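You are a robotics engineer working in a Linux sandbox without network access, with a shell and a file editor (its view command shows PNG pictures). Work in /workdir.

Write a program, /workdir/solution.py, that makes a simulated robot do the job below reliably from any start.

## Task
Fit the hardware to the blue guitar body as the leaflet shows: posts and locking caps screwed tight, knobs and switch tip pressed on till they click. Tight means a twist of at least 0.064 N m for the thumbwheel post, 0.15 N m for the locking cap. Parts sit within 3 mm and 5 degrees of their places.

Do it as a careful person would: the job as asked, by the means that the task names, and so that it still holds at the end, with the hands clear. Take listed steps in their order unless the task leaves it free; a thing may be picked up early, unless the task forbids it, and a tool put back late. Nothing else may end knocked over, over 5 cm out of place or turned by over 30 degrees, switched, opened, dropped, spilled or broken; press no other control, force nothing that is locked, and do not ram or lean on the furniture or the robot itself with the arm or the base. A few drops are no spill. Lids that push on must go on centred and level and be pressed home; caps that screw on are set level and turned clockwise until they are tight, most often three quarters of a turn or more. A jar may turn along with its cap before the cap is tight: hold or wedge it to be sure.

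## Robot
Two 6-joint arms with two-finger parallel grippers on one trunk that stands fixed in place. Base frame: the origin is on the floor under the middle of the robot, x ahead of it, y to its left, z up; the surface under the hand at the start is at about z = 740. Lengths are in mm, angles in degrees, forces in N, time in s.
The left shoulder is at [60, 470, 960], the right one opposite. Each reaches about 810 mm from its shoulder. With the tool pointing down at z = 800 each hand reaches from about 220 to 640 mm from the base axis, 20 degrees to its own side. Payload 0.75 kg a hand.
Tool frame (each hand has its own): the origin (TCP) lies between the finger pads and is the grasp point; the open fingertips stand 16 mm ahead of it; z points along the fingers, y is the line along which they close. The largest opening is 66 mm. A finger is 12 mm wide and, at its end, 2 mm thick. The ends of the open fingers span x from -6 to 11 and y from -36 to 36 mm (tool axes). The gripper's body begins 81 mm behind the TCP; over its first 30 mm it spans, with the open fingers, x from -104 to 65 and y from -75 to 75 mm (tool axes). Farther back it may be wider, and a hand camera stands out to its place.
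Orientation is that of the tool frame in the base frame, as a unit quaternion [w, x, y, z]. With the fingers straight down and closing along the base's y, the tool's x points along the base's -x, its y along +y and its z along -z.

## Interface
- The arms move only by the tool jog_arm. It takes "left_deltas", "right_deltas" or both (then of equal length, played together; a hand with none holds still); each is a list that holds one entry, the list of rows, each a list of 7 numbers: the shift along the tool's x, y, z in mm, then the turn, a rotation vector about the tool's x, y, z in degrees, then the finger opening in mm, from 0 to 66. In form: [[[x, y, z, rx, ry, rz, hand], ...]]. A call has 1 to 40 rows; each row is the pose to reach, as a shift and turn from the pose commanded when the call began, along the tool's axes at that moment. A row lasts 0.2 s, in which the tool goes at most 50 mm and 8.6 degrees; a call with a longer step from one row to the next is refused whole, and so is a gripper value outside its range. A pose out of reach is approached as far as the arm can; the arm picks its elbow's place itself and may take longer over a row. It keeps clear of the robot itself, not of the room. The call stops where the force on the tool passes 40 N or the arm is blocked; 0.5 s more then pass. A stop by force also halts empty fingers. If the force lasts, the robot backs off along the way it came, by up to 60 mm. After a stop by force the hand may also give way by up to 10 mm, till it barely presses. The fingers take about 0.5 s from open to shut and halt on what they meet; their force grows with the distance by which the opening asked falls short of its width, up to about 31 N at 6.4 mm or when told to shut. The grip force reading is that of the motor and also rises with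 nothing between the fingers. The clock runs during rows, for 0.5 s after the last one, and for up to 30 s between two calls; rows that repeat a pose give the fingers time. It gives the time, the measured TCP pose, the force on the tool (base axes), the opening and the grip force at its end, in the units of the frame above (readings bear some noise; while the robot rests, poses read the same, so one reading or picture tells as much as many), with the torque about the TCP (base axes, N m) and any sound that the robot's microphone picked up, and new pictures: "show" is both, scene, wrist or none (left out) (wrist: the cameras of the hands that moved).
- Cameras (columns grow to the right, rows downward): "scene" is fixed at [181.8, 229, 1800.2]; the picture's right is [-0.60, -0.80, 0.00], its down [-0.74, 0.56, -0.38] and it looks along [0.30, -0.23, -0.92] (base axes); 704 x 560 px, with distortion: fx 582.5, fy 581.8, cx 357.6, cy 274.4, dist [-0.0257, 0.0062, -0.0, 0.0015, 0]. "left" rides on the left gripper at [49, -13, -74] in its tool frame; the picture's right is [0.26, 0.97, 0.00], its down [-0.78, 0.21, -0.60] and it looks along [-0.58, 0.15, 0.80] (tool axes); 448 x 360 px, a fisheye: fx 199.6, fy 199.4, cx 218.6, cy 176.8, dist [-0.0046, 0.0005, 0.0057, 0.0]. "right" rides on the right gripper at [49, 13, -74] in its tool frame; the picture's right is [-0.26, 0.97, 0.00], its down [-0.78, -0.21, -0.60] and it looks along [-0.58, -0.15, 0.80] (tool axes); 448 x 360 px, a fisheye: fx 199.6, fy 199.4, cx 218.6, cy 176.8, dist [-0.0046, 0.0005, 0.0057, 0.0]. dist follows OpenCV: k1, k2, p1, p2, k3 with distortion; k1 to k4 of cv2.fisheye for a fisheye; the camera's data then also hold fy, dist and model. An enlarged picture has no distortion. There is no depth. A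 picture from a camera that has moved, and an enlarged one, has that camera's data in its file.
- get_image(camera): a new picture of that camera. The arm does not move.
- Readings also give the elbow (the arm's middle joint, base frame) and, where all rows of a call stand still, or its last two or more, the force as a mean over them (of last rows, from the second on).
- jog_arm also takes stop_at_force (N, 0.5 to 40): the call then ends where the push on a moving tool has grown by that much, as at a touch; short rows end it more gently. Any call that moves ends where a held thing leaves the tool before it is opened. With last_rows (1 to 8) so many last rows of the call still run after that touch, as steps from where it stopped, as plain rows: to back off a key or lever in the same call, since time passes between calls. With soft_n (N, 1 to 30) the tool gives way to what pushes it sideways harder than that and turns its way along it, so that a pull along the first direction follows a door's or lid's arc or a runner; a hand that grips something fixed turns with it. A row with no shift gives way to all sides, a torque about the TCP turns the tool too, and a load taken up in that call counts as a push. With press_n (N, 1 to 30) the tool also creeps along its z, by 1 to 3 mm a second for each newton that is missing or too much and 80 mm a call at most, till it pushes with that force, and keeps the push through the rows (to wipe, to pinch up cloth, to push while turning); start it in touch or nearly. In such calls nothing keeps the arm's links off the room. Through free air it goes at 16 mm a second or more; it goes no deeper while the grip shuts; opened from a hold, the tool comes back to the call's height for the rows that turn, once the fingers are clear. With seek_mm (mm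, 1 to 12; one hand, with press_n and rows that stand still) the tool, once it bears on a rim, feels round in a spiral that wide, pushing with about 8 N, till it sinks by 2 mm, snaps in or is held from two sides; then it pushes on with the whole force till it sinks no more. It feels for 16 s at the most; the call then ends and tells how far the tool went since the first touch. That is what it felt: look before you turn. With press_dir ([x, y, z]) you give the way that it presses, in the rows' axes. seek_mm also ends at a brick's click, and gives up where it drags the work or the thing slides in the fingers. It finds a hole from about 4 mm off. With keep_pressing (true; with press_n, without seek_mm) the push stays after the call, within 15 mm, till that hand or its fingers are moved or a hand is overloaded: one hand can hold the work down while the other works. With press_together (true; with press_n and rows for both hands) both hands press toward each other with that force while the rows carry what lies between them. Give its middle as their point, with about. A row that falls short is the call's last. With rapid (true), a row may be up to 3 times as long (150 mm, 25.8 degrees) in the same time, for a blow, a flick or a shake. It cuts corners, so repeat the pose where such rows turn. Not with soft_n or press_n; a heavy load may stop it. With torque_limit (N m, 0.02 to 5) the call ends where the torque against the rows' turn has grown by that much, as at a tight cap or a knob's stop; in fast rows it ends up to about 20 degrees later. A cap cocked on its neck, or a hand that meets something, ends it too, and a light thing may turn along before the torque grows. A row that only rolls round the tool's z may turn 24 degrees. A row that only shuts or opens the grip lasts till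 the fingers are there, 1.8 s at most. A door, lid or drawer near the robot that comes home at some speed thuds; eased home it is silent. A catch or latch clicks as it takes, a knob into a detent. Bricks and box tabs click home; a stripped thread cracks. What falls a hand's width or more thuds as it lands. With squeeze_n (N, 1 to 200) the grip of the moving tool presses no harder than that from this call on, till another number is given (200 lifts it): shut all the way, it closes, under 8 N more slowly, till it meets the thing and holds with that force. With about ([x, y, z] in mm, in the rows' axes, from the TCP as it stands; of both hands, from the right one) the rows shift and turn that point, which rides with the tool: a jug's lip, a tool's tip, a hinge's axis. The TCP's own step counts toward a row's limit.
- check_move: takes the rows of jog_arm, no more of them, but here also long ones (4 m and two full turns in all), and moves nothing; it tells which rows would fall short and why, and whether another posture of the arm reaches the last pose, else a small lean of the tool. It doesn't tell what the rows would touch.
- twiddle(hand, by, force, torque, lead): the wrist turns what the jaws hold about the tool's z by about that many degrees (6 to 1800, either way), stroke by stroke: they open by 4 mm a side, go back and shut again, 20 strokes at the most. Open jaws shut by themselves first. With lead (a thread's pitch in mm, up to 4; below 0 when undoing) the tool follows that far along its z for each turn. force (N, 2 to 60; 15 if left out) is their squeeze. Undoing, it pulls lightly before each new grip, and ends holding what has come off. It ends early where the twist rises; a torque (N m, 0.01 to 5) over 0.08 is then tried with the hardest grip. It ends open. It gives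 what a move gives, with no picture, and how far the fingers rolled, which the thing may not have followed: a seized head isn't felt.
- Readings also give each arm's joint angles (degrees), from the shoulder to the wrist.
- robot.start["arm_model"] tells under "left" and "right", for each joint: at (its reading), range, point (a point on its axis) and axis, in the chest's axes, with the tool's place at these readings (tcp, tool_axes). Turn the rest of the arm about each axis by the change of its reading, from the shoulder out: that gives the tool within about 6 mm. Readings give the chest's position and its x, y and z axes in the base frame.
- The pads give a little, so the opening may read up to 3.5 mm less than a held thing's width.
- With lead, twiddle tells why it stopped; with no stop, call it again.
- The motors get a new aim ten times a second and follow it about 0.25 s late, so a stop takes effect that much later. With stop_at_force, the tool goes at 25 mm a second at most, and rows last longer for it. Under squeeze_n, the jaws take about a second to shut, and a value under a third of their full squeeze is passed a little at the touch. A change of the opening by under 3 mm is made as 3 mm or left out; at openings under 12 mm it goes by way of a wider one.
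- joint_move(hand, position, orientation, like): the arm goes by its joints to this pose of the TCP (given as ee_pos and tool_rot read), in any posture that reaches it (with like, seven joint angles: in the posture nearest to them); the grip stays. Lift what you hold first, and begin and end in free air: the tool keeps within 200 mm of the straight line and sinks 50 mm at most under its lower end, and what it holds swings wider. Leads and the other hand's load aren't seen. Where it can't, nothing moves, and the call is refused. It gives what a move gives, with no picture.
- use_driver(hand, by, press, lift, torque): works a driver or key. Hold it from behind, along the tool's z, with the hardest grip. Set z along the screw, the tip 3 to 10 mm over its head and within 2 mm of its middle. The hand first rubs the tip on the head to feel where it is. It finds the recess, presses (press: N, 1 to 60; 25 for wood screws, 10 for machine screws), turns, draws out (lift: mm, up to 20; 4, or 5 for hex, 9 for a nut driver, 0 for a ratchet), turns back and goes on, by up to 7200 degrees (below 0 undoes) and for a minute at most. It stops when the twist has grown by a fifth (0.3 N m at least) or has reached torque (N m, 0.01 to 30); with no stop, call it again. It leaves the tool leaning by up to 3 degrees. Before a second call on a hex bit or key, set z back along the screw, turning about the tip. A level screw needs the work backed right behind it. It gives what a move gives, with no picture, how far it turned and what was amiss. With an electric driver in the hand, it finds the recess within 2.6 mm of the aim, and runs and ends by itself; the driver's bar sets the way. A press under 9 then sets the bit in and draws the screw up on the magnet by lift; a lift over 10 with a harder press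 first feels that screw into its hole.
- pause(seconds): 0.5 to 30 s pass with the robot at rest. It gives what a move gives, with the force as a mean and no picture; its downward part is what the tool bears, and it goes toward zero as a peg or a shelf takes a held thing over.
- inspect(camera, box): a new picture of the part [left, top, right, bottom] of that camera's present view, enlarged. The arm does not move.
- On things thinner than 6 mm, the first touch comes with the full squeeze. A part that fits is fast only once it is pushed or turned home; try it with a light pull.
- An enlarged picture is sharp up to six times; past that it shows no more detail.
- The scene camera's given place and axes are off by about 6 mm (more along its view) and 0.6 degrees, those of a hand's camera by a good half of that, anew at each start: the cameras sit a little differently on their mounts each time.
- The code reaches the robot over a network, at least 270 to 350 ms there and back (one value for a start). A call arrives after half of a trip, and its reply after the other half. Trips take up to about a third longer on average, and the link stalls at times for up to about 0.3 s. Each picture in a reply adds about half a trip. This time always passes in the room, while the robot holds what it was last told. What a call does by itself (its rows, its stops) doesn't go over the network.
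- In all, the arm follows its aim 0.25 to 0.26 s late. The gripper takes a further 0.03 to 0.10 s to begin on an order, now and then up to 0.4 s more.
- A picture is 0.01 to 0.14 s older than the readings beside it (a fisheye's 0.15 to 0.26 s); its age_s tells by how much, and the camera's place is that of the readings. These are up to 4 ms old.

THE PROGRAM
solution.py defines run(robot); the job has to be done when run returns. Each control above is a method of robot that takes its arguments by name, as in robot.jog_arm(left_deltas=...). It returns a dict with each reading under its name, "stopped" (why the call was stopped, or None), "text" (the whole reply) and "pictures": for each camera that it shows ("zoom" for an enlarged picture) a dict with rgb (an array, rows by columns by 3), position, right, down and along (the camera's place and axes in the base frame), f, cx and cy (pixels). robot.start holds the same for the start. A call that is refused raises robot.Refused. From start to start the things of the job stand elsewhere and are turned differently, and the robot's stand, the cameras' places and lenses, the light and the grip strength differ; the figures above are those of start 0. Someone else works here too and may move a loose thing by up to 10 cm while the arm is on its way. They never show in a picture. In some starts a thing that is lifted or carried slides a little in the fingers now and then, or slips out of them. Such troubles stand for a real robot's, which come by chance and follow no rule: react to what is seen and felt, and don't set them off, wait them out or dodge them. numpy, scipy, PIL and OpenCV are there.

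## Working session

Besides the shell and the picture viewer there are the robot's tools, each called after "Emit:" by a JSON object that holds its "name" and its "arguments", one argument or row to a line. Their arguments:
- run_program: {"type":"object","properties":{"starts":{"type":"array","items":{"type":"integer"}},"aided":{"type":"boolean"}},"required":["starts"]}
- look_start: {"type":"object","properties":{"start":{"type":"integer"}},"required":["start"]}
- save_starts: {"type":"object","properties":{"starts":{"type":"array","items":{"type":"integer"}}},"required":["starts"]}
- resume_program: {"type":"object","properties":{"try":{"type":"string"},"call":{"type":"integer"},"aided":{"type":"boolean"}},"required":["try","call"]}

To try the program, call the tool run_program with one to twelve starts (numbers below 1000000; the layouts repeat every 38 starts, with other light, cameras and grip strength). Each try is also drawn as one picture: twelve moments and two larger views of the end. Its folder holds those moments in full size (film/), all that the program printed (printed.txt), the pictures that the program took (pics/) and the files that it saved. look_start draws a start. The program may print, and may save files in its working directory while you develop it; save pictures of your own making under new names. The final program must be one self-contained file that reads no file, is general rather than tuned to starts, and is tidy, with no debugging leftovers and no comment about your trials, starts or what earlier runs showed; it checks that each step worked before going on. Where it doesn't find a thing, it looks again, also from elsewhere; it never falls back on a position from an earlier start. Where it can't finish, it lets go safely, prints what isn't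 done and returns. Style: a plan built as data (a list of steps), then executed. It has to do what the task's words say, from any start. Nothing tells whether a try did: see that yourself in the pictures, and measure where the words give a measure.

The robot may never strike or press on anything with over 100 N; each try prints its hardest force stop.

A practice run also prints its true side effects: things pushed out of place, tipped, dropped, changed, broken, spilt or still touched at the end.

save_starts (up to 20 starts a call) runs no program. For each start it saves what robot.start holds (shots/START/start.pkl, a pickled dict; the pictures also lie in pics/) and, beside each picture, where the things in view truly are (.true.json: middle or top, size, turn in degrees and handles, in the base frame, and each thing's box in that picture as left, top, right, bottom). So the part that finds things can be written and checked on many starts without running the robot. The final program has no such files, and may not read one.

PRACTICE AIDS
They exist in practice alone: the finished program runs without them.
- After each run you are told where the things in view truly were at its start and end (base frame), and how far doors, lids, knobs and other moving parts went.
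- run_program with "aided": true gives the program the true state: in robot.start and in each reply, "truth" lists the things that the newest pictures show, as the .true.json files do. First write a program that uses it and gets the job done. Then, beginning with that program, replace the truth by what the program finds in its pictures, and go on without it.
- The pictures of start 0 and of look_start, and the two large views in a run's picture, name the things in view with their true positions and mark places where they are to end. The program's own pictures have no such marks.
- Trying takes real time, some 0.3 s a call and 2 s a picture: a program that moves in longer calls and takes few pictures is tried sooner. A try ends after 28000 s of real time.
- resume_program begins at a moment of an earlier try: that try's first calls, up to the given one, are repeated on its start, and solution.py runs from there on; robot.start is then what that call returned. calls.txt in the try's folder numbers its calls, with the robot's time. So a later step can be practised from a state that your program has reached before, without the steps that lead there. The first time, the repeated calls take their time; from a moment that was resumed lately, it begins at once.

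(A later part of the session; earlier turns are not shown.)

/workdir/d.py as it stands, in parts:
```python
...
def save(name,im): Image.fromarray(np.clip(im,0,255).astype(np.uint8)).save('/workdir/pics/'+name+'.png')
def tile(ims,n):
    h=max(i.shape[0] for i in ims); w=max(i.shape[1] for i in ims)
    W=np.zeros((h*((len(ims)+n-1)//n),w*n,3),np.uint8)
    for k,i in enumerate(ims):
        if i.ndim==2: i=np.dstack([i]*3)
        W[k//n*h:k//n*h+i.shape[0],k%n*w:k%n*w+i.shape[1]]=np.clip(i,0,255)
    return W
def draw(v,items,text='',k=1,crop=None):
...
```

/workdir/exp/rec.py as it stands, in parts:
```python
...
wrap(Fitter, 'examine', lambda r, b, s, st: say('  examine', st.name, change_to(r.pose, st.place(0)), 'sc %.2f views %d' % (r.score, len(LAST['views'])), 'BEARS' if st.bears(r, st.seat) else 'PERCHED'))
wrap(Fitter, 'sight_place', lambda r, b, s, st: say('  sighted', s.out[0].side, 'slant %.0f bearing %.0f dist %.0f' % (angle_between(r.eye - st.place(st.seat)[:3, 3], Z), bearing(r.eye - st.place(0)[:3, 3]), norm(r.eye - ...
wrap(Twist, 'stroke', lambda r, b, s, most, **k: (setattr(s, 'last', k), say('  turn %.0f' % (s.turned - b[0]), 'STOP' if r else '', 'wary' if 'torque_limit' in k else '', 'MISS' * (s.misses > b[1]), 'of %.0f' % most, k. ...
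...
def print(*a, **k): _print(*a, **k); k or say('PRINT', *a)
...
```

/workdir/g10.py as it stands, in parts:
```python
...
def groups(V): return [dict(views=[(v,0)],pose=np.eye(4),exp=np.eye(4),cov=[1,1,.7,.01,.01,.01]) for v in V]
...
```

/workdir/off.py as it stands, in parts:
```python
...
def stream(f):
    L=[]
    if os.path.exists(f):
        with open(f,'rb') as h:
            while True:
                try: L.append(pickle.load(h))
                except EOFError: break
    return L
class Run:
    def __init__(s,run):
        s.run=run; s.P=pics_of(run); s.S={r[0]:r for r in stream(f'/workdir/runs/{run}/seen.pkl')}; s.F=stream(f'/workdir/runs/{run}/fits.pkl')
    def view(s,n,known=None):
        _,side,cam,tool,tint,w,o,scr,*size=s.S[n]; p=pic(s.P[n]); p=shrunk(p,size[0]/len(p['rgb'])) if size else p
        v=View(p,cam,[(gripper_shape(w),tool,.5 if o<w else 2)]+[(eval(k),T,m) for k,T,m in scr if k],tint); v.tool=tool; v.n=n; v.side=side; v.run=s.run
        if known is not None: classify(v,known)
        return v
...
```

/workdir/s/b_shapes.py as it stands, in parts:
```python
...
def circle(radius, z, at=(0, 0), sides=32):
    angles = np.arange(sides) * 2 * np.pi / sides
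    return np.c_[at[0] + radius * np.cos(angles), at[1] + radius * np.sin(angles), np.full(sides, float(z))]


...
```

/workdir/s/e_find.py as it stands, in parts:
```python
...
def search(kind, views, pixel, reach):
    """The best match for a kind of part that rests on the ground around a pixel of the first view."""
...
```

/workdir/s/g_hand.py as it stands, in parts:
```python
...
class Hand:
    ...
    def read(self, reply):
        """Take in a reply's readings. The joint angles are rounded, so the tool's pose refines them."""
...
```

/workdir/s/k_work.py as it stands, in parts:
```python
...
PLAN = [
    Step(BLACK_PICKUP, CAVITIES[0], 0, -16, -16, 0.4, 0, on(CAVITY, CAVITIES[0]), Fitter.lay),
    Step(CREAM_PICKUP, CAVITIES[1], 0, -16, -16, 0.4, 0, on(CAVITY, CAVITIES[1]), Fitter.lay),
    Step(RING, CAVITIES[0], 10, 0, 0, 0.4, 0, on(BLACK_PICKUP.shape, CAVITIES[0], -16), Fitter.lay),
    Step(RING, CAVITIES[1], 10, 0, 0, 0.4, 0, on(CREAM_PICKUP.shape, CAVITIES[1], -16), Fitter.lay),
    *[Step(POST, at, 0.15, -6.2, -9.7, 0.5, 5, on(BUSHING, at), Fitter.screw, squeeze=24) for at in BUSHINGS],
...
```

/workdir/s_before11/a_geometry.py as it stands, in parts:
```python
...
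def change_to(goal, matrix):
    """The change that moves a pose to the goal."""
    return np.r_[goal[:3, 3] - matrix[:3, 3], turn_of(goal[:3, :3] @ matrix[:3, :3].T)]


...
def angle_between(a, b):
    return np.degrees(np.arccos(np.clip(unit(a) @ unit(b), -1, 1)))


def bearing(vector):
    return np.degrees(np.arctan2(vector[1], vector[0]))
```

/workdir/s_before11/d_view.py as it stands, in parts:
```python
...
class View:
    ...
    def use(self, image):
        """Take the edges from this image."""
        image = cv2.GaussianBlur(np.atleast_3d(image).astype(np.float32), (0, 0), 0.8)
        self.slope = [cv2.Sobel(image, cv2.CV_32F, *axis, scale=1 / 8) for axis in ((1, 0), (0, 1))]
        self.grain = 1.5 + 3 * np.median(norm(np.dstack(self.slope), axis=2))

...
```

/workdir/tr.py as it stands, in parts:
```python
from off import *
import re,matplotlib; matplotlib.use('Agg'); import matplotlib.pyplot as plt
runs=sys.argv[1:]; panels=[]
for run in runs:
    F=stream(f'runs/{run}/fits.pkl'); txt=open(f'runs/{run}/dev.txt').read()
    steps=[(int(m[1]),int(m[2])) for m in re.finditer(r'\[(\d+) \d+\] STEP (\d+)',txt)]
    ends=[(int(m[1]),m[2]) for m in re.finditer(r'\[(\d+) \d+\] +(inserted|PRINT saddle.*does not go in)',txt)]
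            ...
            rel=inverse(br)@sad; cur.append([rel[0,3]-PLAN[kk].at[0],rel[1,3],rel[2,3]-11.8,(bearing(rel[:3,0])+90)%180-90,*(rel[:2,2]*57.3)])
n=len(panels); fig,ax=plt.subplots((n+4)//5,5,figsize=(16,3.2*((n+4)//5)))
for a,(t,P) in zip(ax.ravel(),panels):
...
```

View /workdir/pics/a.png

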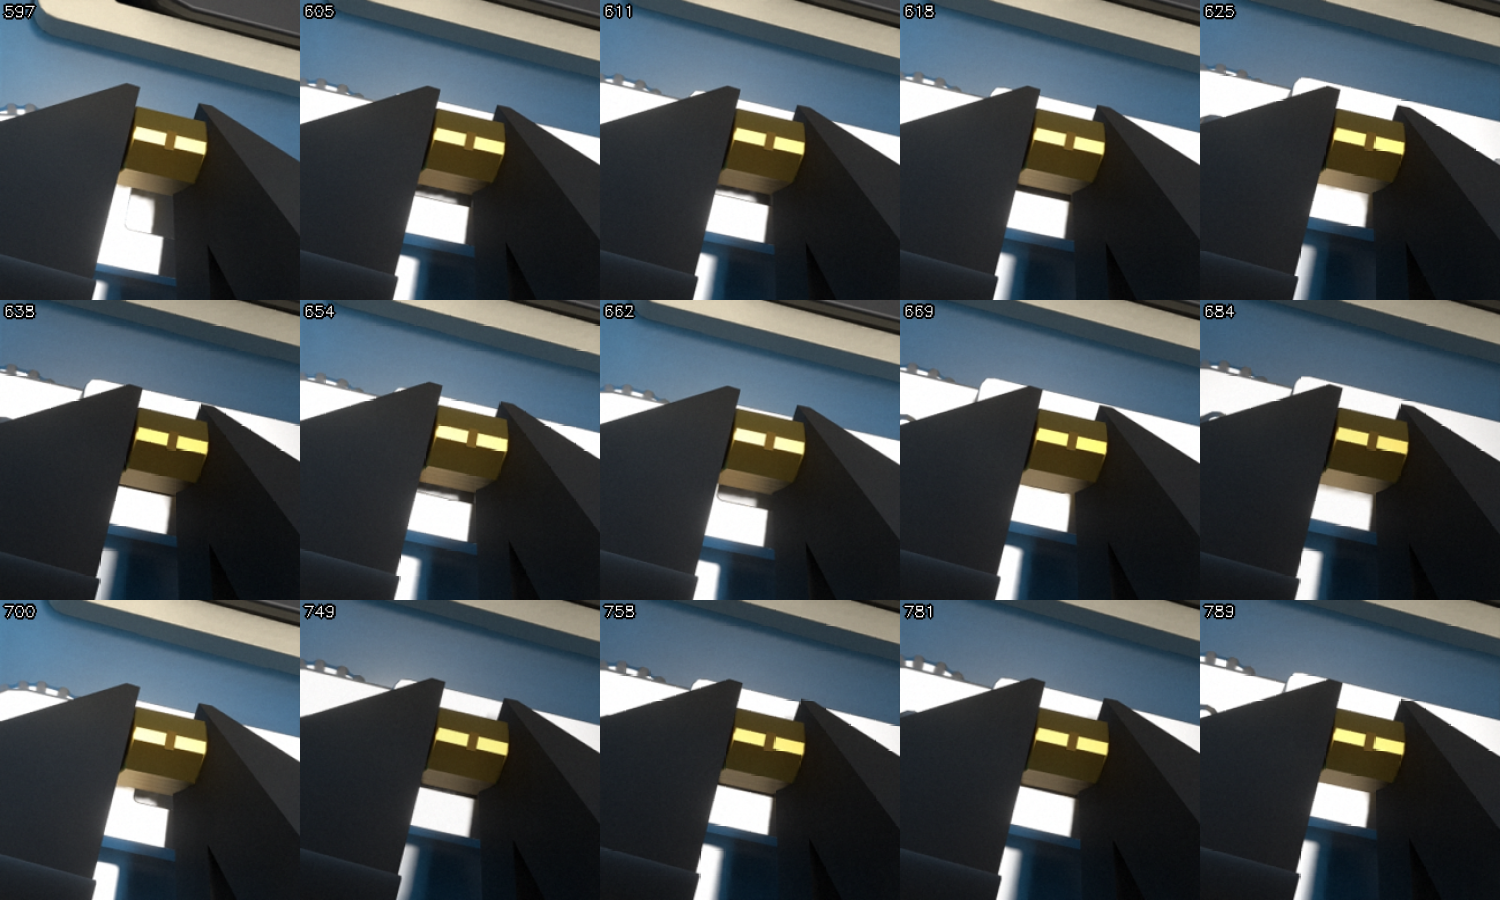

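```bash
cd /workdir && python3 - <<'E'
s=open('tr.py').read()
s=s.replace("import re,matplotlib; matplotlib.use('Agg'); import matplotlib.pyplot as plt","import re")
s=s[:s.index('n=len(panels)')]+'''ims=[]
for t,P in panels:
    im=np.full((250,250,3),255,np.uint8); c=lambda x,y:(int(125+40*x),int(125-40*y))
    for g in range(-3,4): cv2.line(im,c(g,-3),c(g,3),(220,220,220)); cv2.line(im,c(-3,g),c(3,g),(220,220,220))
    cv2.rectangle(im,c(-.3,-.3),c(.3,.3),(0,160,0))
    for i,p in enumerate(P[1:]):
        cv2.circle(im,c(*p[:2]),3,(255,0,0) if p[2]>-.6 else (0,0,255),-1); cv2.putText(im,str(i+1),c(p[0]+.1,p[1]),0,.3,(0,0,0))
    cv2.putText(im,t+' h%.1f t%.1f,%.1f'%tuple(np.median(P[1:,3:],axis=0)),(2,10),0,.36,(0,0,0)); ims.append(im)
save('a',tile(ims,6))
'''
open('tr.py','w').write(s)
E
python3 tr.py 014_start{13,4,8,9,10,18}
```

```text
(no output)
```

View /workdir/pics/a.png

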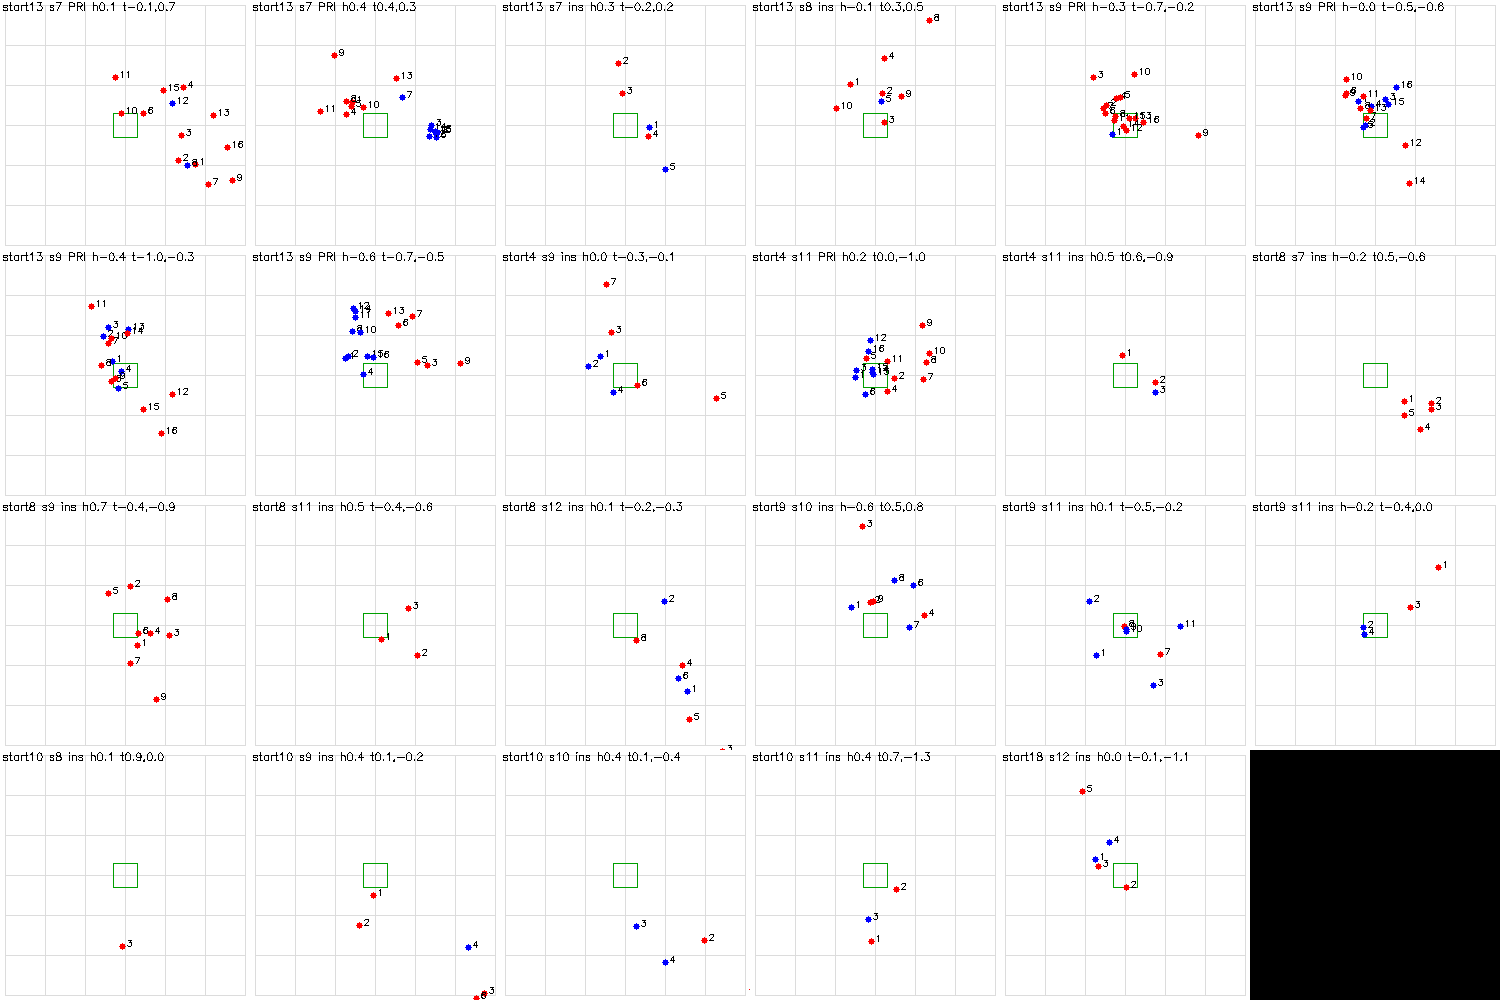

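```bash
cd /workdir && awk '/STEP 11/,/STEP 12/' runs/014_start4/dev.txt | grep -E "plan|sink|lowered|measure|PRINT|inserted" | cut -c1-150 | sed 's/  */ /g; s/\[ /[/g' | head -90
```

```text
[919 2014] plan saddle [140.5 355.6 -37.1] t0 h12 sc0.78 w 6.4 left final lean -30 -30 tips [0. 0. 7.15] open 12.4
[930 2035] measure [1.26 -0.08 -0.33 0.95 1.84 0.82] sc 0.84 last 0.73 y 0.57 w 5.3
[932 2040] measure [-0.6 -0.03 -0.49 0.12 -3.68 0.35] sc 0.81 last 0.84 y 0.57 w 5.3
[938 2049] sink 10.3 [-16.68 38.23 22.05] -> [-16.83 38.51 17.48] F [-1.1, 1.6, 2.8]
[939 2049] measure 18.2 [0.46 -0.17 -0.9 0.09 -0.11 -0.04] sc 0.79 last 0.79 y 0.41 w 5.3
[945 2059] sink 7.2 [-17.47 42.51 20.95] -> [-18.09 43.83 17.2 ] F [-4.1, 3.7, 1.4]
[946 2061] lowered 14.3 [-17.44 42.87 17.17] F [-2.2, 3.3, 5.4]
[946 2061] sinks False [0.05 -1.18 -1.09 0.86 0.61 0.07]
[947 2061] measure 17.2 [0.01 -0.04 -0.04 0.15 -0.03 -0.09] sc 0.79 last 0.78 y 0.39 w 5.3
[953 2070] sink 6.8 [-16.68 43.29 20.61] -> [-16.34 43.27 18.21] F [1.0, -2.3, 2.3]
[954 2070] measure 18.2 [0.14 0. -0.02 0.17 0.83 -0.13] sc 0.75 last 0.74 y 0.40 w 5.3
[960 2080] sink 8.1 [-16.41 42.49 21.91] -> [-17.54 43.32 17.36] F [1.1, -2.5, 0.5]
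[961 2082] lowered 14.3 [-17.3 43.12 17.09] F [-3.5, 4.4, 5.1]
[961 2082] sinks False [-0.46 -0.21 -1.24 1.13 0.14 0.03]
[962 2082] measure 17.1 [-0.02 -0.02 0.12 0.06 -0.13 0.04] sc 0.79 last 0.78 y 0.38 w 5.3
[969 2094] sink 8.4 [-16.13 42.64 22.31] -> [-16.47 43. 18.16] F [-0.6, 0.7, -1.0]
[970 2094] measure 18.2 [-0. -0.01 0.02 0.09 0.12 0.02] sc 0.80 last 0.78 y 0.38 w 5.3
[976 2104] sink 7.4 [-16.35 43.64 21.28] -> [-16.99 44.01 17.81] F [-0.4, 0.7, 0.4]
[977 2104] measure 17.8 [0.1 -0.06 -0.21 0.08 -0.13 0.06] sc 0.78 last 0.77 y 0.33 w 5.3
[983 2114] sink 7.3 [-16.77 43.3 21.19] -> [-17.21 43.47 17.44] F [-3.5, 3.9, 0.2]
[984 2115] lowered 14.3 [-16.82 42.56 17.52] F [-6.4, 4.5, 6.1]
[984 2115] sinks False [0.23 -1.42 -0.83 0.31 -0.34 -0.24]
[985 2115] measure 17.5 [-0.01 -0.01 -0.04 0.12 -0.17 -0.02] sc 0.76 last 0.78 y 0.34 w 5.3
[991 2125] sink 7.0 [-15.97 42.34 20.81] -> [-15.5 43.02 18.49] F [-1.9, 4.0, 1.1]
[992 2125] measure 18.2 [-0.13 0.01 0.44 0.13 0.72 0.29] sc 0.74 last 0.73 y 0.38 w 5.3
[998 2135] sink 6.4 [-16.02 42.85 20.29] -> [-15.48 43.36 17.98] F [-2.2, 2.9, 3.3]
[999 2135] measure 18.2 [0.28 -0.08 -0.13 0.28 0.8 -0.14] sc 0.75 last 0.74 y 0.32 w 5.3
[1003 2142] sink 5.9 [-15.88 43.31 19.69] -> [-15.47 44.12 18.4 ] F [-2.4, 2.2, 2.1]
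[1004 2142] measure 18.2 [0.13 -0.02 0.11 0.2 0.67 -0.11] sc 0.77 last 0.73 y 0.31 w 5.3
[1010 2151] sink 7.6 [-15.67 43.15 21.41] -> [-15.24 43.61 18.7 ] F [-0.4, 1.3, 0.3]
[1011 2151] measure 18.2 [-0.04 0.02 0.41 0.15 0.69 -0.01] sc 0.73 last 0.75 y 0.35 w 5.3
[1017 2161] sink 7.8 [-15.49 42.91 21.63] -> [-16.15 43.21 17.79] F [1.8, -2.2, 0.2]
[1018 2161] measure 17.8 [0.06 -0.05 -0.11 0.2 -0.24 -0.17] sc 0.78 last 0.75 y 0.31 w 5.3
[1024 2171] sink 5.4 [-16.43 42.96 19.2 ] -> [-16.91 43.86 17.13] F [-3.0, 3.3, 0.4]
[1025 2173] lowered 14.3 [-16.4 43.72 16.97] F [-4.0, 3.4, 4.2]
[1025 2173] sinks False [0.35 0.42 -1.36 0.29 -0.53 -0.1 ]
[1026 2173] measure 17.0 [-0.06 -0.02 0.03 0.09 -0.18 0.05] sc 0.78 last 0.75 y 0.30 w 5.3
[1033 2184] sink 9.1 [-16.18 42.08 22.92] -> [-16.65 43.12 16.9 ] F [-1.3, 1.4, 1.2]
[1034 2186] lowered 14.4 [-16.47 42.99 16.75] F [-2.7, 3.6, 3.8]
[1034 2186] sinks False [0.3 -0.14 -1.62 0.98 -0.11 0.19]
[1035 2186] measure 16.7 [-0.05 -0.01 0.03 0.05 -0.14 0.01] sc 0.80 last 0.79 y 0.29 w 5.3
[1042 2198] sink 7.3 [-16.62 42.17 21.2 ] -> [-17.26 43.49 17.1 ] F [-0.8, 0.7, 1.3]
[1043 2200] lowered 14.4 [-16.5 43.29 16.76] F [-2.6, 2.5, 2.0]
[1043 2200] sinks False [0.23 0.37 -1.62 0.82 -0.22 -0.1 ]
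[1044 2200] measure 16.8 [0.04 -0.04 -0.17 0.04 -0.06 0.07] sc 0.81 last 0.81 y 0.26 w 5.3
[1049 2208] sink 6.4 [-16.3 42.43 20.29] -> [-16.77 43.23 17.09] F [-2.1, 2.6, 3.9]
[1050 2210] lowered 14.4 [-16.57 43.01 17.03] F [-3.3, 3.4, 4.8]
[1050 2210] sinks False [0.22 -0.38 -1.36 1.12 -0.44 0.07]
[1051 2210] measure 17.0 [0.12 -0.1 -0.4 0.04 -0.35 0.19] sc 0.80 last 0.79 y 0.18 w 5.3
[1058 2222] sink 8.2 [-16.23 43.33 22.11] -> [-16.78 43.46 17.66] F [-1.1, 1.0, 1.5]
[1059 2222] measure 17.7 [0.18 -0.07 -0.31 0.17 0.04 -0. ] sc 0.80 last 0.78 y 0.12 w 5.3
[1061 2225] PRINT saddle at (-15.75, 44): it does not go in; setting it aside
[1064 2234] sink 4.0 [-58.21 346.16 -42.51] -> [-57.68 346.13 -43.22] F [-1.5, -0.1, 4.4]
[1066 2237] plan saddle [-56.8 346.4 -37. ] t0 h-60 sc0.53 w 6.4 left final lean -22 -23 tips [0. 0. 7.15] open 12.4
[1074 2249] measure [-0.65 0. -0.26 0.31 -3.41 1.37] sc 0.82 last 0.79 y 0.60 w 5.3
[1076 2255] measure [-0.23 -0.02 0.04 0.74 -0.93 -0.52] sc 0.84 last 0.71 y 0.63 w 5.3
[1084 2268] sink 11.9 [-15.89 46.65 23.77] -> [-16.3 48.02 17.96] F [-2.9, 3.3, 1.3]
[1085 2268] measure 18.4 [0.26 -0.1 -0.64 -0.26 0.26 0.57] sc 0.73 last 0.76 y 0.54 w 5.3
[1089 2274] sink 6.2 [-16.31 42.83 20.06] -> [-16.4 43.57 17.84] F [0.0, 1.0, -0.7]
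[1090 2274] measure 17.8 [-0.07 -0. -0.1 0.41 -0.33 -0.64] sc 0.70 last 0.79 y 0.54 w 5.3
[1093 2279] sink 6.0 [-16.38 42.4 19.82] -> [-15.75 42.87 18. ] F [-0.8, 1.6, 0.2]
[1094 2279] measure 18.0 [-0.04 0. 0.04 0.18 -0.1 -0.2 ] sc 0.79 last 0.78 y 0.55 w 5.3
[1100 2288] sink 7.4 [-16.73 42.22 21.28] -> [-16.35 43.44 17.54] F [2.0, -1.3, 3.3]
[1101 2290] lowered 14.4 [-15.78 42.77 17.62] F [1.1, -1.8, 3.8]
[1101 2290] sinks False [0.98 -0.37 -0.77 1.04 0.02 -0.11]
[1102 2290] measure 17.6 [-0.05 0.02 0.01 0.1 -0.15 -0.13] sc 0.78 last 0.79 y 0.58 w 5.3
[1108 2300] sink 6.3 [-17.33 43.98 20.26] -> [-19.22 44.1 16.49] F [-0.4, 2.1, 0.6]
[1110 2304] lowered 14.4 [-18.9 44.04 15.02] F [0.4, -0.6, 2.8]
[1110 2304] sinks True [-2.05 0.78 -3.4 1.42 0.44 -0.06]
[1110 2304] inserted [-2.11 0.92 -3.34 1.06 0.43 0.03] z 15.0
```

```bash
cd /workdir && awk '/STEP 9/,/STEP 10/' runs/014_start13/dev.txt | grep -E "plan|sink|lowered|PRINT|inserted" | cut -c1-130 | sed 's/  */ /g; s/\[ /[/g' | head -90
```

```text
[1099 2164] plan saddle [165.3 297.1 -37. ] t0 h133 sc0.73 w 6.4 left final lean -45 -45 tips [-1.41 0. 8.56] open 12.4
[1118 2210] sink 9.5 [4.75 36.3 20.74] -> [4.57 36.34 17.63] F [-0.3, -0.4, 2.0]
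[1124 2218] sink 6.2 [4.9 42.32 19.44] -> [4.37 42.81 16.73] F [0.3, -1.4, -0.1]
[1125 2220] lowered 13.7 [5.09 42.1 16.98] F [0.7, -1.3, 2.8]
[1125 2220] sinks False [0.14 -0.72 -0.76 0.74 0.36 0.66]
[1132 2229] sink 6.8 [4.87 42.32 20.02] -> [4.82 42.88 17.68] F [-2.2, 5.1, 1.6]
[1139 2239] sink 4.9 [4.87 43.86 18.12] -> [4.38 44.2 17.7 ] F [0.5, -4.3, 5.6]
[1146 2248] sink 5.0 [5.16 43.57 18.23] -> [5.16 43.71 18.11] F [0.5, 0.0, 0.8]
[1153 2258] sink 4.7 [5.11 43.53 17.93] -> [5.13 43.73 17.88] F [2.3, -4.1, 3.4]
[1160 2268] sink 5.0 [4.91 43.51 18.28] -> [4.73 43.46 17.47] F [-0.8, 2.4, 3.8]
[1167 2277] sink 4.9 [4.8 43.59 18.09] -> [4.87 43.73 17.9 ] F [2.0, -4.6, 3.3]
[1174 2287] sink 6.0 [5.51 43.02 19.23] -> [5.37 43.02 18.35] F [1.2, -3.1, 3.5]
[1175 2289] sink 6.1 [5.37 43.02 18.35] -> [5.28 43.34 18.06] F [-0.3, 2.6, 2.1]
[1182 2299] sink 5.8 [6.62 42.95 19.05] -> [6.87 43.15 18.98] F [-2.0, 1.7, 2.8]
[1183 2301] sink 6.7 [6.87 43.15 18.98] -> [7.11 42.99 18.9 ] F [0.6, -4.2, 4.2]
[1190 2310] sink 6.7 [5.81 43.39 19.97] -> [5.68 44.32 17.54] F [0.5, -1.9, 1.1]
[1197 2320] sink 7.1 [6.08 42.24 20.38] -> [5.87 42.68 17.44] F [-1.8, -1.8, 0.2]
[1204 2329] sink 7.3 [6.15 42.47 20.6 ] -> [5.72 42.65 17.67] F [-0.1, -1.9, 2.0]
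[1211 2339] sink 6.6 [6.5 42.92 19.86] -> [5.89 42.92 17.94] F [1.7, -2.8, 0.9]
[1218 2348] sink 8.0 [6.19 42.87 21.3 ] -> [5.49 42.6 17.48] F [-0.1, -0.5, 0.9]
[1225 2358] sink 7.1 [6.29 41.75 20.35] -> [5.78 42.46 18.01] F [-1.5, 0.4, 2.4]
[1232 2368] sink 7.7 [6.27 42.99 20.94] -> [5.73 43.12 18.01] F [-2.2, 6.2, 1.1]
[1235 2370] PRINT saddle at (5.25, 44): it does not go in; setting it aside
[1239 2384] sink 4.3 [-59.1 314.15 -42.13] -> [-58.37 313.41 -42.44] F [0.8, 0.4, 5.5]
[1241 2387] plan saddle [-58.9 314.4 -37. ] t1 h60 sc0.52 w 6.4 left final lean -46 -45 tips [-1.41 0. 8.56] open 12.4
[1261 2423] sink 7.2 [4.71 37.75 18.38] -> [4.82 37.23 17.74] F [0.3, -4.9, 5.0]
[1268 2433] sink 6.7 [5.35 42.41 19.91] -> [5.08 43.93 16.57] F [0.9, -1.6, 1.6]
[1269 2435] lowered 13.7 [5.33 43.65 16.59] F [-0.3, -0.1, 2.5]
[1269 2435] sinks False [-0.06 0.72 -1.12 0.04 -0.48 -0.2 ]
[1277 2446] sink 7.4 [5.54 41.98 20.62] -> [5.25 42.94 16.59] F [-0.2, -1.2, 2.1]
[1278 2448] lowered 13.7 [5.49 42.6 16.53] F [-2.7, 1.0, 2.9]
[1278 2448] sinks False [-0.12 -0.46 -1.18 -0.12 -0.9 -0.87]
[1286 2460] sink 5.6 [6. 43.43 18.8 ] -> [5.52 44.12 16.69] F [3.3, -7.0, 1.2]
[1287 2462] lowered 13.7 [5.67 43.75 16.7 ] F [-0.3, -0.1, 1.8]
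[1287 2462] sinks False [-0.1 0.91 -1.01 0.28 -0.2 -0.66]
[1294 2472] sink 5.4 [6.03 43.1 18.6 ] -> [6.11 43.51 16.71] F [1.1, 0.6, 1.5]
[1295 2474] lowered 13.7 [6.34 43.12 16.56] F [-1.3, -3.6, 6.1]
[1295 2474] sinks False [0.51 0.26 -1.15 0.51 -0.81 -0.4 ]
[1303 2485] sink 6.1 [6.23 42.09 19.29] -> [5.4 42.66 17.03] F [-0.1, 0.9, 1.7]
[1304 2487] lowered 13.7 [5.72 42.45 17.07] F [-1.8, 2.7, 3.0]
[1304 2487] sinks False [-0.17 -0.38 -0.66 -0.19 -0.63 -0.79]
[1311 2497] sink 4.1 [5.09 43.42 17.3 ] -> [5.17 43.6 17.19] F [-1.0, 1.4, 3.4]
[1318 2506] sink 6.2 [6.31 42.82 19.43] -> [5.49 43.04 17.5 ] F [0.5, -1.4, 1.2]
[1322 2511] sink 6.1 [6.05 42.07 19.33] -> [5.59 43.27 17.67] F [-1.4, 0.8, 1.9]
[1329 2520] sink 4.3 [5.28 43.47 17.55] -> [5.38 43.49 17.55] F [-1.3, 2.4, 3.2]
[1336 2530] sink 4.7 [5.45 43.6 17.89] -> [4.83 43.99 18.04] F [-2.6, 5.0, 1.5]
[1343 2540] sink 6.5 [6.05 42.62 19.66] -> [5.51 43.4 17.5 ] F [0.2, -0.8, 1.7]
[1347 2544] sink 8.1 [6.42 41.74 21.33] -> [5.91 41.83 18.69] F [-1.2, 0.0, 4.0]
[1348 2546] sink 6.5 [5.91 41.83 18.69] -> [6.01 41.59 18.66] F [-0.3, -1.6, 4.1]
[1355 2556] sink 7.1 [6.11 41.42 20.33] -> [5.68 42.3 17.29] F [-0.7, 3.9, 1.1]
[1362 2565] sink 6.2 [6.62 41.56 19.42] -> [5.86 40.97 18.29] F [-1.7, 5.3, -0.8]
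[1363 2567] sink 6.1 [5.86 40.97 18.29] -> [6.15 41.05 18.21] F [1.2, -2.7, 1.6]
[1368 2573] sink 7.9 [6.31 41.5 21.1 ] -> [6.07 42.71 16.73] F [1.6, -3.7, 0.6]
[1369 2575] lowered 13.7 [6.14 42.56 16.37] F [0.2, -2.2, 4.4]
[1369 2575] sinks False [0.64 0.15 -1.29 1.04 -0.3 1.17]
[1377 2586] sink 5.5 [5.1 42.12 18.61] -> [5.34 43.42 16.86] F [1.3, -2.5, 0.7]
[1378 2588] lowered 13.6 [5.69 43.35 16.8 ] F [-1.7, 4.4, 1.4]
[1378 2588] sinks False [0.06 1.12 -0.85 1.29 -0.32 0.23]
[1381 2591] PRINT saddle at (5.25, 44): it does not go in; setting it aside
[1385 2605] sink 4.0 [-60.04 314.04 -42.39] -> [-59.76 313.89 -42.44] F [-1.0, -0.4, 3.9]
[1387 2607] plan saddle [-60.5 315.7 -37.1] t0 h61 sc0.46 w 6.4 left final lean -45 -45 tips [-1.41 0. 8.56] open 12.4
[1406 2642] sink 8.8 [5.26 37.29 20.07] -> [4.84 37.81 17.57] F [0.0, -0.2, 2.1]
[1413 2651] sink 3.9 [4.76 44.12 17.28] -> [4.69 44.11 17.18] F [2.8, -7.0, 1.0]
[1414 2653] lowered 13.8 [5.35 42.98 16.75] F [1.4, -5.7, 2.6]
[1414 2653] sinks False [0.11 -0.03 -1.09 0.54 -1.09 -0.52]
[1422 2664] sink 8.7 [5.69 43.49 22.04] -> [4.85 44.45 16.89] F [0.5, -5.7, 3.4]
[1423 2666] lowered 13.8 [5.36 43.89 16.73] F [-0.7, 1.0, 3.1]
[1423 2666] sinks False [-0.27 0.98 -1.11 0.77 0.11 -0.37]
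[1431 2678] sink 4.4 [5.64 44.06 17.7 ] -> [5.32 44.81 16.97] F [-0.1, 0.7, 1.5]
[1432 2680] lowered 13.8 [5.37 44.72 16.79] F [-0.7, -2.6, 4.8]
[1432 2680] sinks False [-0.42 1.68 -1.06 0.02 -0.41 -0.95]
[1440 2691] sink 6.0 [6.04 42.85 19.28] -> [5.58 42.94 16.86] F [0.6, -5.1, 5.0]
[1441 2693] lowered 13.8 [5.76 42.74 16.72] F [-2.6, 3.6, 7.1]
[1441 2693] sinks False [0.26 -0.38 -1.1 0.84 -1.24 -0.46]
[1449 2704] sink 4.3 [5.81 43.03 17.63] -> [5.65 42.6 16.73] F [0.4, -2.7, 5.5]
[1450 2706] lowered 13.9 [5.63 42.32 16.74] F [-4.7, 8.6, 3.5]
[1450 2706] sinks False [-0.27 -0.5 -1.11 0.13 -0.68 -0.48]
[1458 2717] sink 4.5 [5.68 43.6 17.86] -> [5.56 43.5 16.96] F [0.6, 1.5, 2.9]
[1459 2719] lowered 13.8 [5.57 42.61 17.28] F [0.4, -0.2, -0.1]
[1459 2719] sinks False [-0.21 0.06 -0.54 0.33 -0.9 -0.55]
[1466 2729] sink 5.7 [6.42 42.99 19. ] -> [5.55 43.59 17.75] F [-2.0, 5.9, 0.8]
[1473 2738] sink 7.2 [6.25 42.98 20.52] -> [5.66 42.8 17.84] F [0.8, -0.3, 2.2]
[1480 2748] sink 5.1 [5.45 42.58 18.4 ] -> [5.54 42.59 17.93] F [0.9, -5.3, 4.1]
[1487 2758] sink 6.5 [6.22 42.92 19.77] -> [5.7 43.59 18.12] F [-0.3, 0.0, 2.3]
[1494 2767] sink 7.3 [5.59 43.31 20.61] -> [4.99 44.64 17.77] F [3.4, -6.5, 3.3]
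[1501 2777] sink 7.8 [6.55 41.89 21.06] -> [6.88 42.67 19.16] F [-1.1, 1.4, 5.0]
[1502 2779] sink 6.9 [6.88 42.67 19.16] -> [6.91 42.39 19.09] F [-2.7, 3.4, 3.7]
[1509 2788] sink 3.8 [5.3 44.53 17.08] -> [5.2 44.43 16.74] F [1.5, -3.5, 3.8]
[1510 2790] lowered 13.8 [6.01 43.71 16.87] F [0.7, -2.7, 6.4]
[1510 2790] sinks False [-0.02 0.94 -0.92 0.65 -1.48 -1.42]
```

```bash
cd /workdir && cat > tr2.py <<'E'
from off import *
import re
for run in sys.argv[1:]:
    S={r[0]:r for r in stream(f'runs/{run}/seen.pkl')}; k=None; n=0; pl=''
    for l in open(f'runs/{run}/dev.txt'):
        c=int(l[1:].split()[0]) if l[0]=='[' else 0
        m=re.search(r'STEP (\d+)',l)
        if m: k=int(m[1])
        if k is None or not 7<=k<=12: continue
        m=re.search(r' plan .* w (\S+) (left|right) final lean (\S+) (\S+) tips (.*) open',l)
        if m: pl=' '.join(m.groups()); n=0
        if re.search(r'\]   mate',l): n+=1; last=c
        if 'inserted' in l or 'does not go in' in l:
            eye=S[last][2][:3,3]-np.r_[PLAN[k].at,18]; T=S[last][3]
            print(run[4:].ljust(8),k,'hops %2d'%(n-1),'ok ' if 'inserted' in l else 'BAD','slant %.0f bearing %.0f'%(angle_between(eye,Z),bearing(eye)),re.sub(' +',' ',pl),'back %.0f'%bearing(-T[:3,2]), re.sub(' +',' ',l.split('inserted')[1][:24]) if 'inserted' in l else '')
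E
python3 tr2.py 014_start{0,14,18,7,4,10,8,13,9,6}
```

```text
start0   7 hops  3 ok  slant 14 bearing -41 8.0 left -15 -15 [0. 0. 7.5] back 81  [-0.43 0.71 -2.6 -0.5
start0   8 hops  1 ok  slant 19 bearing 36 6.4 left -7 -8 [-1.98 0. 6.89] back 177  [-0.25 0.11 -4.56 0.5
start0   9 hops  1 ok  slant 11 bearing 25 6.4 left -15 -15 [0. 0. 7.15] back 180  [ 0.07 0.56 -4.19 0.3
start0   10 hops  1 ok  slant 16 bearing 17 6.4 left -7 -8 [1.98 0. 6.89] back 178  [-0.53 0.35 -3.59 1.5
start0   11 hops  1 ok  slant 24 bearing 14 6.4 left -0 0 [2. 0. 5.65] back 52  [-0.86 -0.12 -5.22 0.7
start0   12 hops  1 ok  slant 25 bearing -170 6.4 left 0 0 [-2. 0. 5.65] back 39  [ 0.12 0.14 -4.6 -0.2
start14  7 hops  1 ok  slant 16 bearing -59 8.0 left -15 -15 [0. 0. 7.5] back 89  [-0.11 0.64 -3.85 1.1
start14  8 hops  1 ok  slant 22 bearing 35 6.4 left -7 -8 [-1.98 0. 6.89] back 176  [-0.25 0.48 -4.27 0.4
start14  9 hops  1 ok  slant 13 bearing 26 6.4 left -15 -15 [0. 0. 7.15] back 180  [-0.61 0.48 -4.69 1.5
start14  10 hops  1 ok  slant 23 bearing 34 6.4 left -8 -8 [-1.98 0. 6.89] back 169  [ 0.44 -0.47 -3.59 -0.8
start14  11 hops  1 ok  slant 26 bearing 12 6.4 left 0 0 [2. 0. 5.65] back -17  [-0.48 0.71 -4.05 1.2
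start14  12 hops  1 ok  slant 41 bearing -161 6.4 left 8 8 [1.98 0. 6.89] back -175  [-0.72 0.14 -4.36 -0.6
start18  7 hops  1 ok  slant 12 bearing 17 6.4 left -15 -15 [0. 0. 7.15] back 180  [-0.78 0.68 -5.32 1.0
start18  8 hops  2 ok  slant 20 bearing 23 6.4 left -7 -8 [1.98 0. 6.89] back 165  [ 0.76 -0.32 -4.29 0.4
start18  9 hops  3 ok  slant 18 bearing 24 6.4 left -8 -8 [-1.98 0. 6.89] back -172  [-0.15 0.54 -4.2 0.5
start18  10 hops  1 ok  slant 20 bearing 8 6.4 left -7 -8 [1.98 0. 6.89] back -164  [-0.47 0.38 -5.88 -0.3
start18  11 hops  3 ok  slant 27 bearing 19 6.4 left -0 0 [-2. 0. 5.65] back 58  [-0. -0.11 -6.66 -0.2
start18  12 hops  6 ok  slant 32 bearing -168 6.4 left -3 0 [2. 0. 5.65] back -174  [ 0.47 -0.26 -2.5 0.0
start7   7 hops  1 ok  slant 8 bearing 56 8.0 left -30 -30 [ 0. -1.73 8.5 ] back 88  [-0.74 0.62 -3.35 -0.7
start7   8 hops  1 ok  slant 9 bearing 92 6.4 left -22 -23 [0. 0. 7.15] back 179  [-0.17 0.24 -3.87 -0.5
start7   9 hops  1 ok  slant 10 bearing 98 6.4 left -23 -23 [0. 0. 7.15] back 178  [-0.67 0.6 -3.11 -0.8
start7   10 hops  1 ok  slant 7 bearing 18 6.4 left -15 -15 [1.93 0. 6.63] back -179  [ 0.12 0.37 -2.81 0.8
start7   11 hops  4 ok  slant 11 bearing 40 6.4 left -15 -15 [0. 0. 7.15] back 179  [-0.73 0.71 -3.67 -0.1
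start7   12 hops  1 ok  slant 17 bearing 30 6.4 left -7 -8 [-1.98 0. 6.89] back -180  [-0.24 0.3 -2.86 -0.0
start4   7 hops  2 ok  slant 13 bearing 141 6.4 left -38 -38 [1.59 0. 8.37] back 179  [-0.66 1.1 -4.43 0.8
start4   8 hops  2 ok  slant 9 bearing 121 6.4 left -30 -30 [-1.73 0. 8.15] back -178  [ 0.64 0.47 -4.03 0.8
start4   9 hops  8 ok  slant 11 bearing 120 6.4 left -30 -30 [0. 0. 7.15] back 178  [ 0.66 0.04 -2.62 -0.0
start4   10 hops  1 ok  slant 13 bearing 76 6.4 left -22 -23 [0. 0. 7.15] back 170  [-0.64 0.87 -4.46 -0.0
start4   11 hops 17 BAD slant 11 bearing 101 6.4 left -30 -30 [0. 0. 7.15] back 174 
start4   11 hops  4 ok  slant 8 bearing 84 6.4 left -22 -23 [0. 0. 7.15] back 179  [-2.11 0.92 -3.34 1.0
start4   12 hops  1 ok  slant 13 bearing 68 6.4 left -22 -23 [0. 0. 7.15] back 174  [ 0.17 0.88 -4.52 0.1
start10  7 hops  1 ok  slant 15 bearing 41 8.0 left -45 -45 [0. 1.41 8.91] back 86  [ 0.12 -0.52 -5.07 0.5
start10  8 hops  4 ok  slant 8 bearing 154 6.4 left -30 -30 [0. 0. 7.15] back -177  [-0.55 -0.07 -4.6 0.8
start10  9 hops  7 ok  slant 5 bearing 134 6.4 left -30 -30 [0. 0. 7.15] back 180  [-0.01 -1.17 -5.66 1.1
start10  10 hops  5 ok  slant 3 bearing 151 6.4 left -30 -30 [0. 0. 7.15] back -175  [ 0.05 -0.04 -3.56 0.9
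start10  11 hops  4 ok  slant 4 bearing 170 6.4 left -30 -30 [0. 0. 7.15] back -173  [-0.48 -0.4 -4.15 0.6
start10  12 hops  1 ok  slant 10 bearing 57 6.4 left -22 -23 [0. 0. 7.15] back -176  [ 0.61 -0.94 -4.89 -0.4
start8   7 hops  7 ok  slant 12 bearing 35 8.0 left -38 -38 [0. 1.59 8.72] back 90  [ 0.5 0.1 -4.29 1.0
start8   8 hops  1 ok  slant 17 bearing 166 6.4 left -45 -45 [-1.41 0. 8.56] back -179  [-0.01 -0.46 -3.64 0.3
start8   9 hops 10 ok  slant 17 bearing 156 6.4 left -45 -45 [-1.41 0. 8.56] back -179  [ 0.54 0.22 -5.14 0.2
start8   10 hops  3 ok  slant 10 bearing 148 6.4 left -38 -38 [-1.59 0. 8.37] back -179  [-0.04 0.62 -3.83 -0.0
start8   11 hops  4 ok  slant 18 bearing 158 6.4 left -45 -45 [-1.41 0. 8.56] back -177  [-0.55 -0.51 -3.3 0. 
start8   12 hops  9 ok  slant 9 bearing 112 6.4 left -30 -30 [0. 0. 7.15] back 179  [-0.28 0.45 -4.12 0.2
start13  7 hops 17 BAD slant 13 bearing 54 8.0 left -38 -38 [0. 1.59 8.72] back 90 
start13  7 hops 17 BAD slant 11 bearing 48 8.0 left -38 -38 [0. 1.59 8.72] back 89 
start13  7 hops  6 ok  slant 8 bearing 16 8.0 left -30 -30 [0. 0. 7.5] back 89  [ 0.52 -1.01 -2.66 -0.8
start13  8 hops 11 ok  slant 27 bearing -16 6.4 right 0 0 [2. 0. 5.65] back -17  [-2.95 -0.43 -4.28 -1.0
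start13  8 hops  1 ok  slant 31 bearing -23 6.4 right -33 0 [-2. 0. 7.15] back -19  [-1.67 -0.79 -3.88 -0.6
start13  9 hops 17 BAD slant 17 bearing 145 6.4 left -45 -45 [-1.41 0. 8.56] back 177 
start13  9 hops 17 BAD slant 18 bearing 146 6.4 left -46 -45 [-1.41 0. 8.56] back 177 
start13  9 hops 17 BAD slant 17 bearing 153 6.4 left -45 -45 [-1.41 0. 8.56] back 178 
start13  9 hops 17 BAD slant 21 bearing 150 6.4 left -46 -45 [-1.41 0. 8.56] back 178 
start13  9 hops  2 ok  slant 20 bearing 159 6.4 left -50 -45 [-1.41 0. 8.56] back -180  [ 0.54 0.32 -3.71 0.0
start13  10 hops 17 BAD slant 16 bearing 143 6.4 left -37 -38 [1.59 0. 8.37] back 177 
start9   7 hops  2 ok  slant 11 bearing -40 6.4 right -23 -23 [1.85 0. 7.92] back 177  [-0.81 -0.89 -3.6 -0.3
start9   8 hops  2 ok  slant 8 bearing -38 6.4 right -23 -23 [0. 0. 7.15] back 170  [ 0.71 -0.36 -3.83 -1.0
start9   9 hops  1 ok  slant 13 bearing -91 6.4 right -24 -23 [0. 0. 7.15] back -176  [ 0.32 -0.5 -3.16 -0.2
start9   10 hops 10 ok  slant 12 bearing -80 6.4 right -22 -23 [0. 0. 7.15] back -173  [-1.05 -0.37 -4.1 -1.0
start9   11 hops 12 ok  slant 4 bearing 12 6.4 right -23 -23 [0. 0. 7.15] back 160  [ 0.36 -0.9 -3.39 -0.4
start9   11 hops  5 ok  slant 14 bearing -66 6.4 right -22 -23 [0. 0. 7.15] back -170  [-0.27 -0.85 -2.48 0.5
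start9   12 hops  1 ok  slant 23 bearing -36 6.4 right -6 -8 [1.98 0. 6.89] back -165  [-0.7 -0.66 -4.02 -0.1
start6   7 hops  1 ok  slant 6 bearing -46 6.4 right -23 -23 [1.85 0. 7.92] back -178  [-0.92 -0.9 -5.52 -0.6
start6   8 hops  3 ok  slant 7 bearing -105 6.4 right -23 -23 [0. 0. 7.15] back 175  [-0.15 0.4 -4.19 -1.0
start6   9 hops  1 ok  slant 15 bearing -51 6.4 right -15 -15 [0. 0. 7.15] back -178  [-0.19 -0.24 -3.99 -0.1
start6   10 hops  1 ok  slant 14 bearing -68 6.4 right -22 -23 [0. 0. 7.15] back -178  [-1.17 -0.61 -4.26 0.4
start6   11 hops  2 ok  slant 13 bearing -43 6.4 right -15 -15 [0. 0. 7.15] back 177  [-0.23 -0.53 -3.56 0.4
start6   12 hops  1 ok  slant 14 bearing -63 6.4 right -19 -23 [0. 0. 7.15] back -175  [ 0.44 0.04 -5.32 0.3
```

```bash
cd /workdir && cat > mt.py <<'E'
from off import *
run=sys.argv[1]; R=Run(run); F={}
for f in R.F: F.setdefault(f[0],[]).append(f)
ims=[]
for n in map(int,sys.argv[2:]):
    v=R.view(n); f=F[n][-1]; sh=eval(f[2]); T=f[5][0]
    k=500/len(v.rgb); im=draw(v,[(sh,f[3]),(sh,T)][1:],'%d %s sc%.2f seen%.0f %s'%(n,f[1],f[5][1],f[5][3],change_to(T,f[3])[:3].round(1)),k); ims.append(im)
save('a',tile(ims,3))
E
awk '/STEP 11/,/STEP 12/' runs/014_start4/dev.txt | grep -E "body|mate" | cut -c1-150 | sed 's/  */ /g; s/\[ /[/g' | head -30; python3 mt.py 014_start4 934 940 948 963 1027 1103
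```

```text
[933 2040] body [-1.72 0.09 0.2 -0.16 -0.17 0.14] sc 0.76 seen 151
[934 2040] mate [0.07 -0.26 0.04 -0.13 -0.02 0.19] sc 0.86 seen 173
[940 2049] mate [-0.03 0.13 0.02 -0.04 -0.01 0.05] sc 0.92 seen 121
[948 2061] mate [0.64 -0.65 0.05 -0.12 -0.01 0.15] sc 0.86 seen 123
[955 2070] mate [0.01 -0.15 0.01 -0.11 -0. 0.01] sc 0.87 seen 119
[963 2082] mate [-0.01 -0.15 0.03 -0.12 -0.02 0.02] sc 0.85 seen 125
[971 2094] mate [-0.09 0.41 0. -0.11 0.01 -0.1 ] sc 0.87 seen 121
[978 2104] mate [-0.11 0.33 -0.02 0.03 -0.01 -0.08] sc 0.71 seen 127
[986 2115] mate [0.38 -0.8 -0.02 0.02 -0.04 0.49] sc 0.68 seen 125
[993 2125] mate [0.22 -0.06 0.02 -0.14 -0.01 -0.32] sc 0.80 seen 117
[1000 2135] mate [-0.15 -0.01 -0. -0.13 -0.01 0.03] sc 0.78 seen 118
[1005 2142] mate [-0.05 -0.13 -0. -0.13 0. 0.06] sc 0.78 seen 117
[1012 2151] mate [0.03 -0.09 -0.02 -0.04 -0.01 -0.03] sc 0.71 seen 118
[1019 2161] mate [-0.11 0.23 0.01 -0.15 -0.01 0.01] sc 0.76 seen 125
[1027 2173] mate [-0.01 -0.22 0.03 -0.14 -0.03 -0.02] sc 0.74 seen 125
[1036 2186] mate [0.06 -0.25 0.02 -0.13 -0.02 0.02] sc 0.79 seen 125
[1045 2200] mate [-0.07 0.42 0. -0.13 -0. -0.12] sc 0.79 seen 125
[1052 2210] mate [-0.28 -0.17 0. -0.11 -0. 0.11] sc 0.79 seen 125
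[1060 2222] mate [0.3 -0.12 0.01 -0.12 -0.01 0.05] sc 0.81 seen 125
[1077 2255] body [-1.59 -0.32 0.31 -0.05 -0.19 0.22] sc 0.81 seen 159
[1078 2255] mate [0.61 -0.62 0.05 -0.15 -0.01 0.13] sc 0.84 seen 175
[1086 2268] mate [0.23 0.12 -0.01 -0.01 -0.01 0.12] sc 0.67 seen 122
[1091 2274] mate [0.03 -0.14 0.01 -0.14 0.01 -0.02] sc 0.83 seen 125
[1095 2279] mate [-0.22 -0.05 0.03 -0.11 -0.01 -0.04] sc 0.88 seen 122
[1103 2290] mate [-0.09 0.09 0.03 -0.1 -0.01 0.02] sc 0.89 seen 123
[1113 2311] body [-0.45 0.59 0.19 -0.05 -0.1 0.24] sc 0.75 seen 303
```

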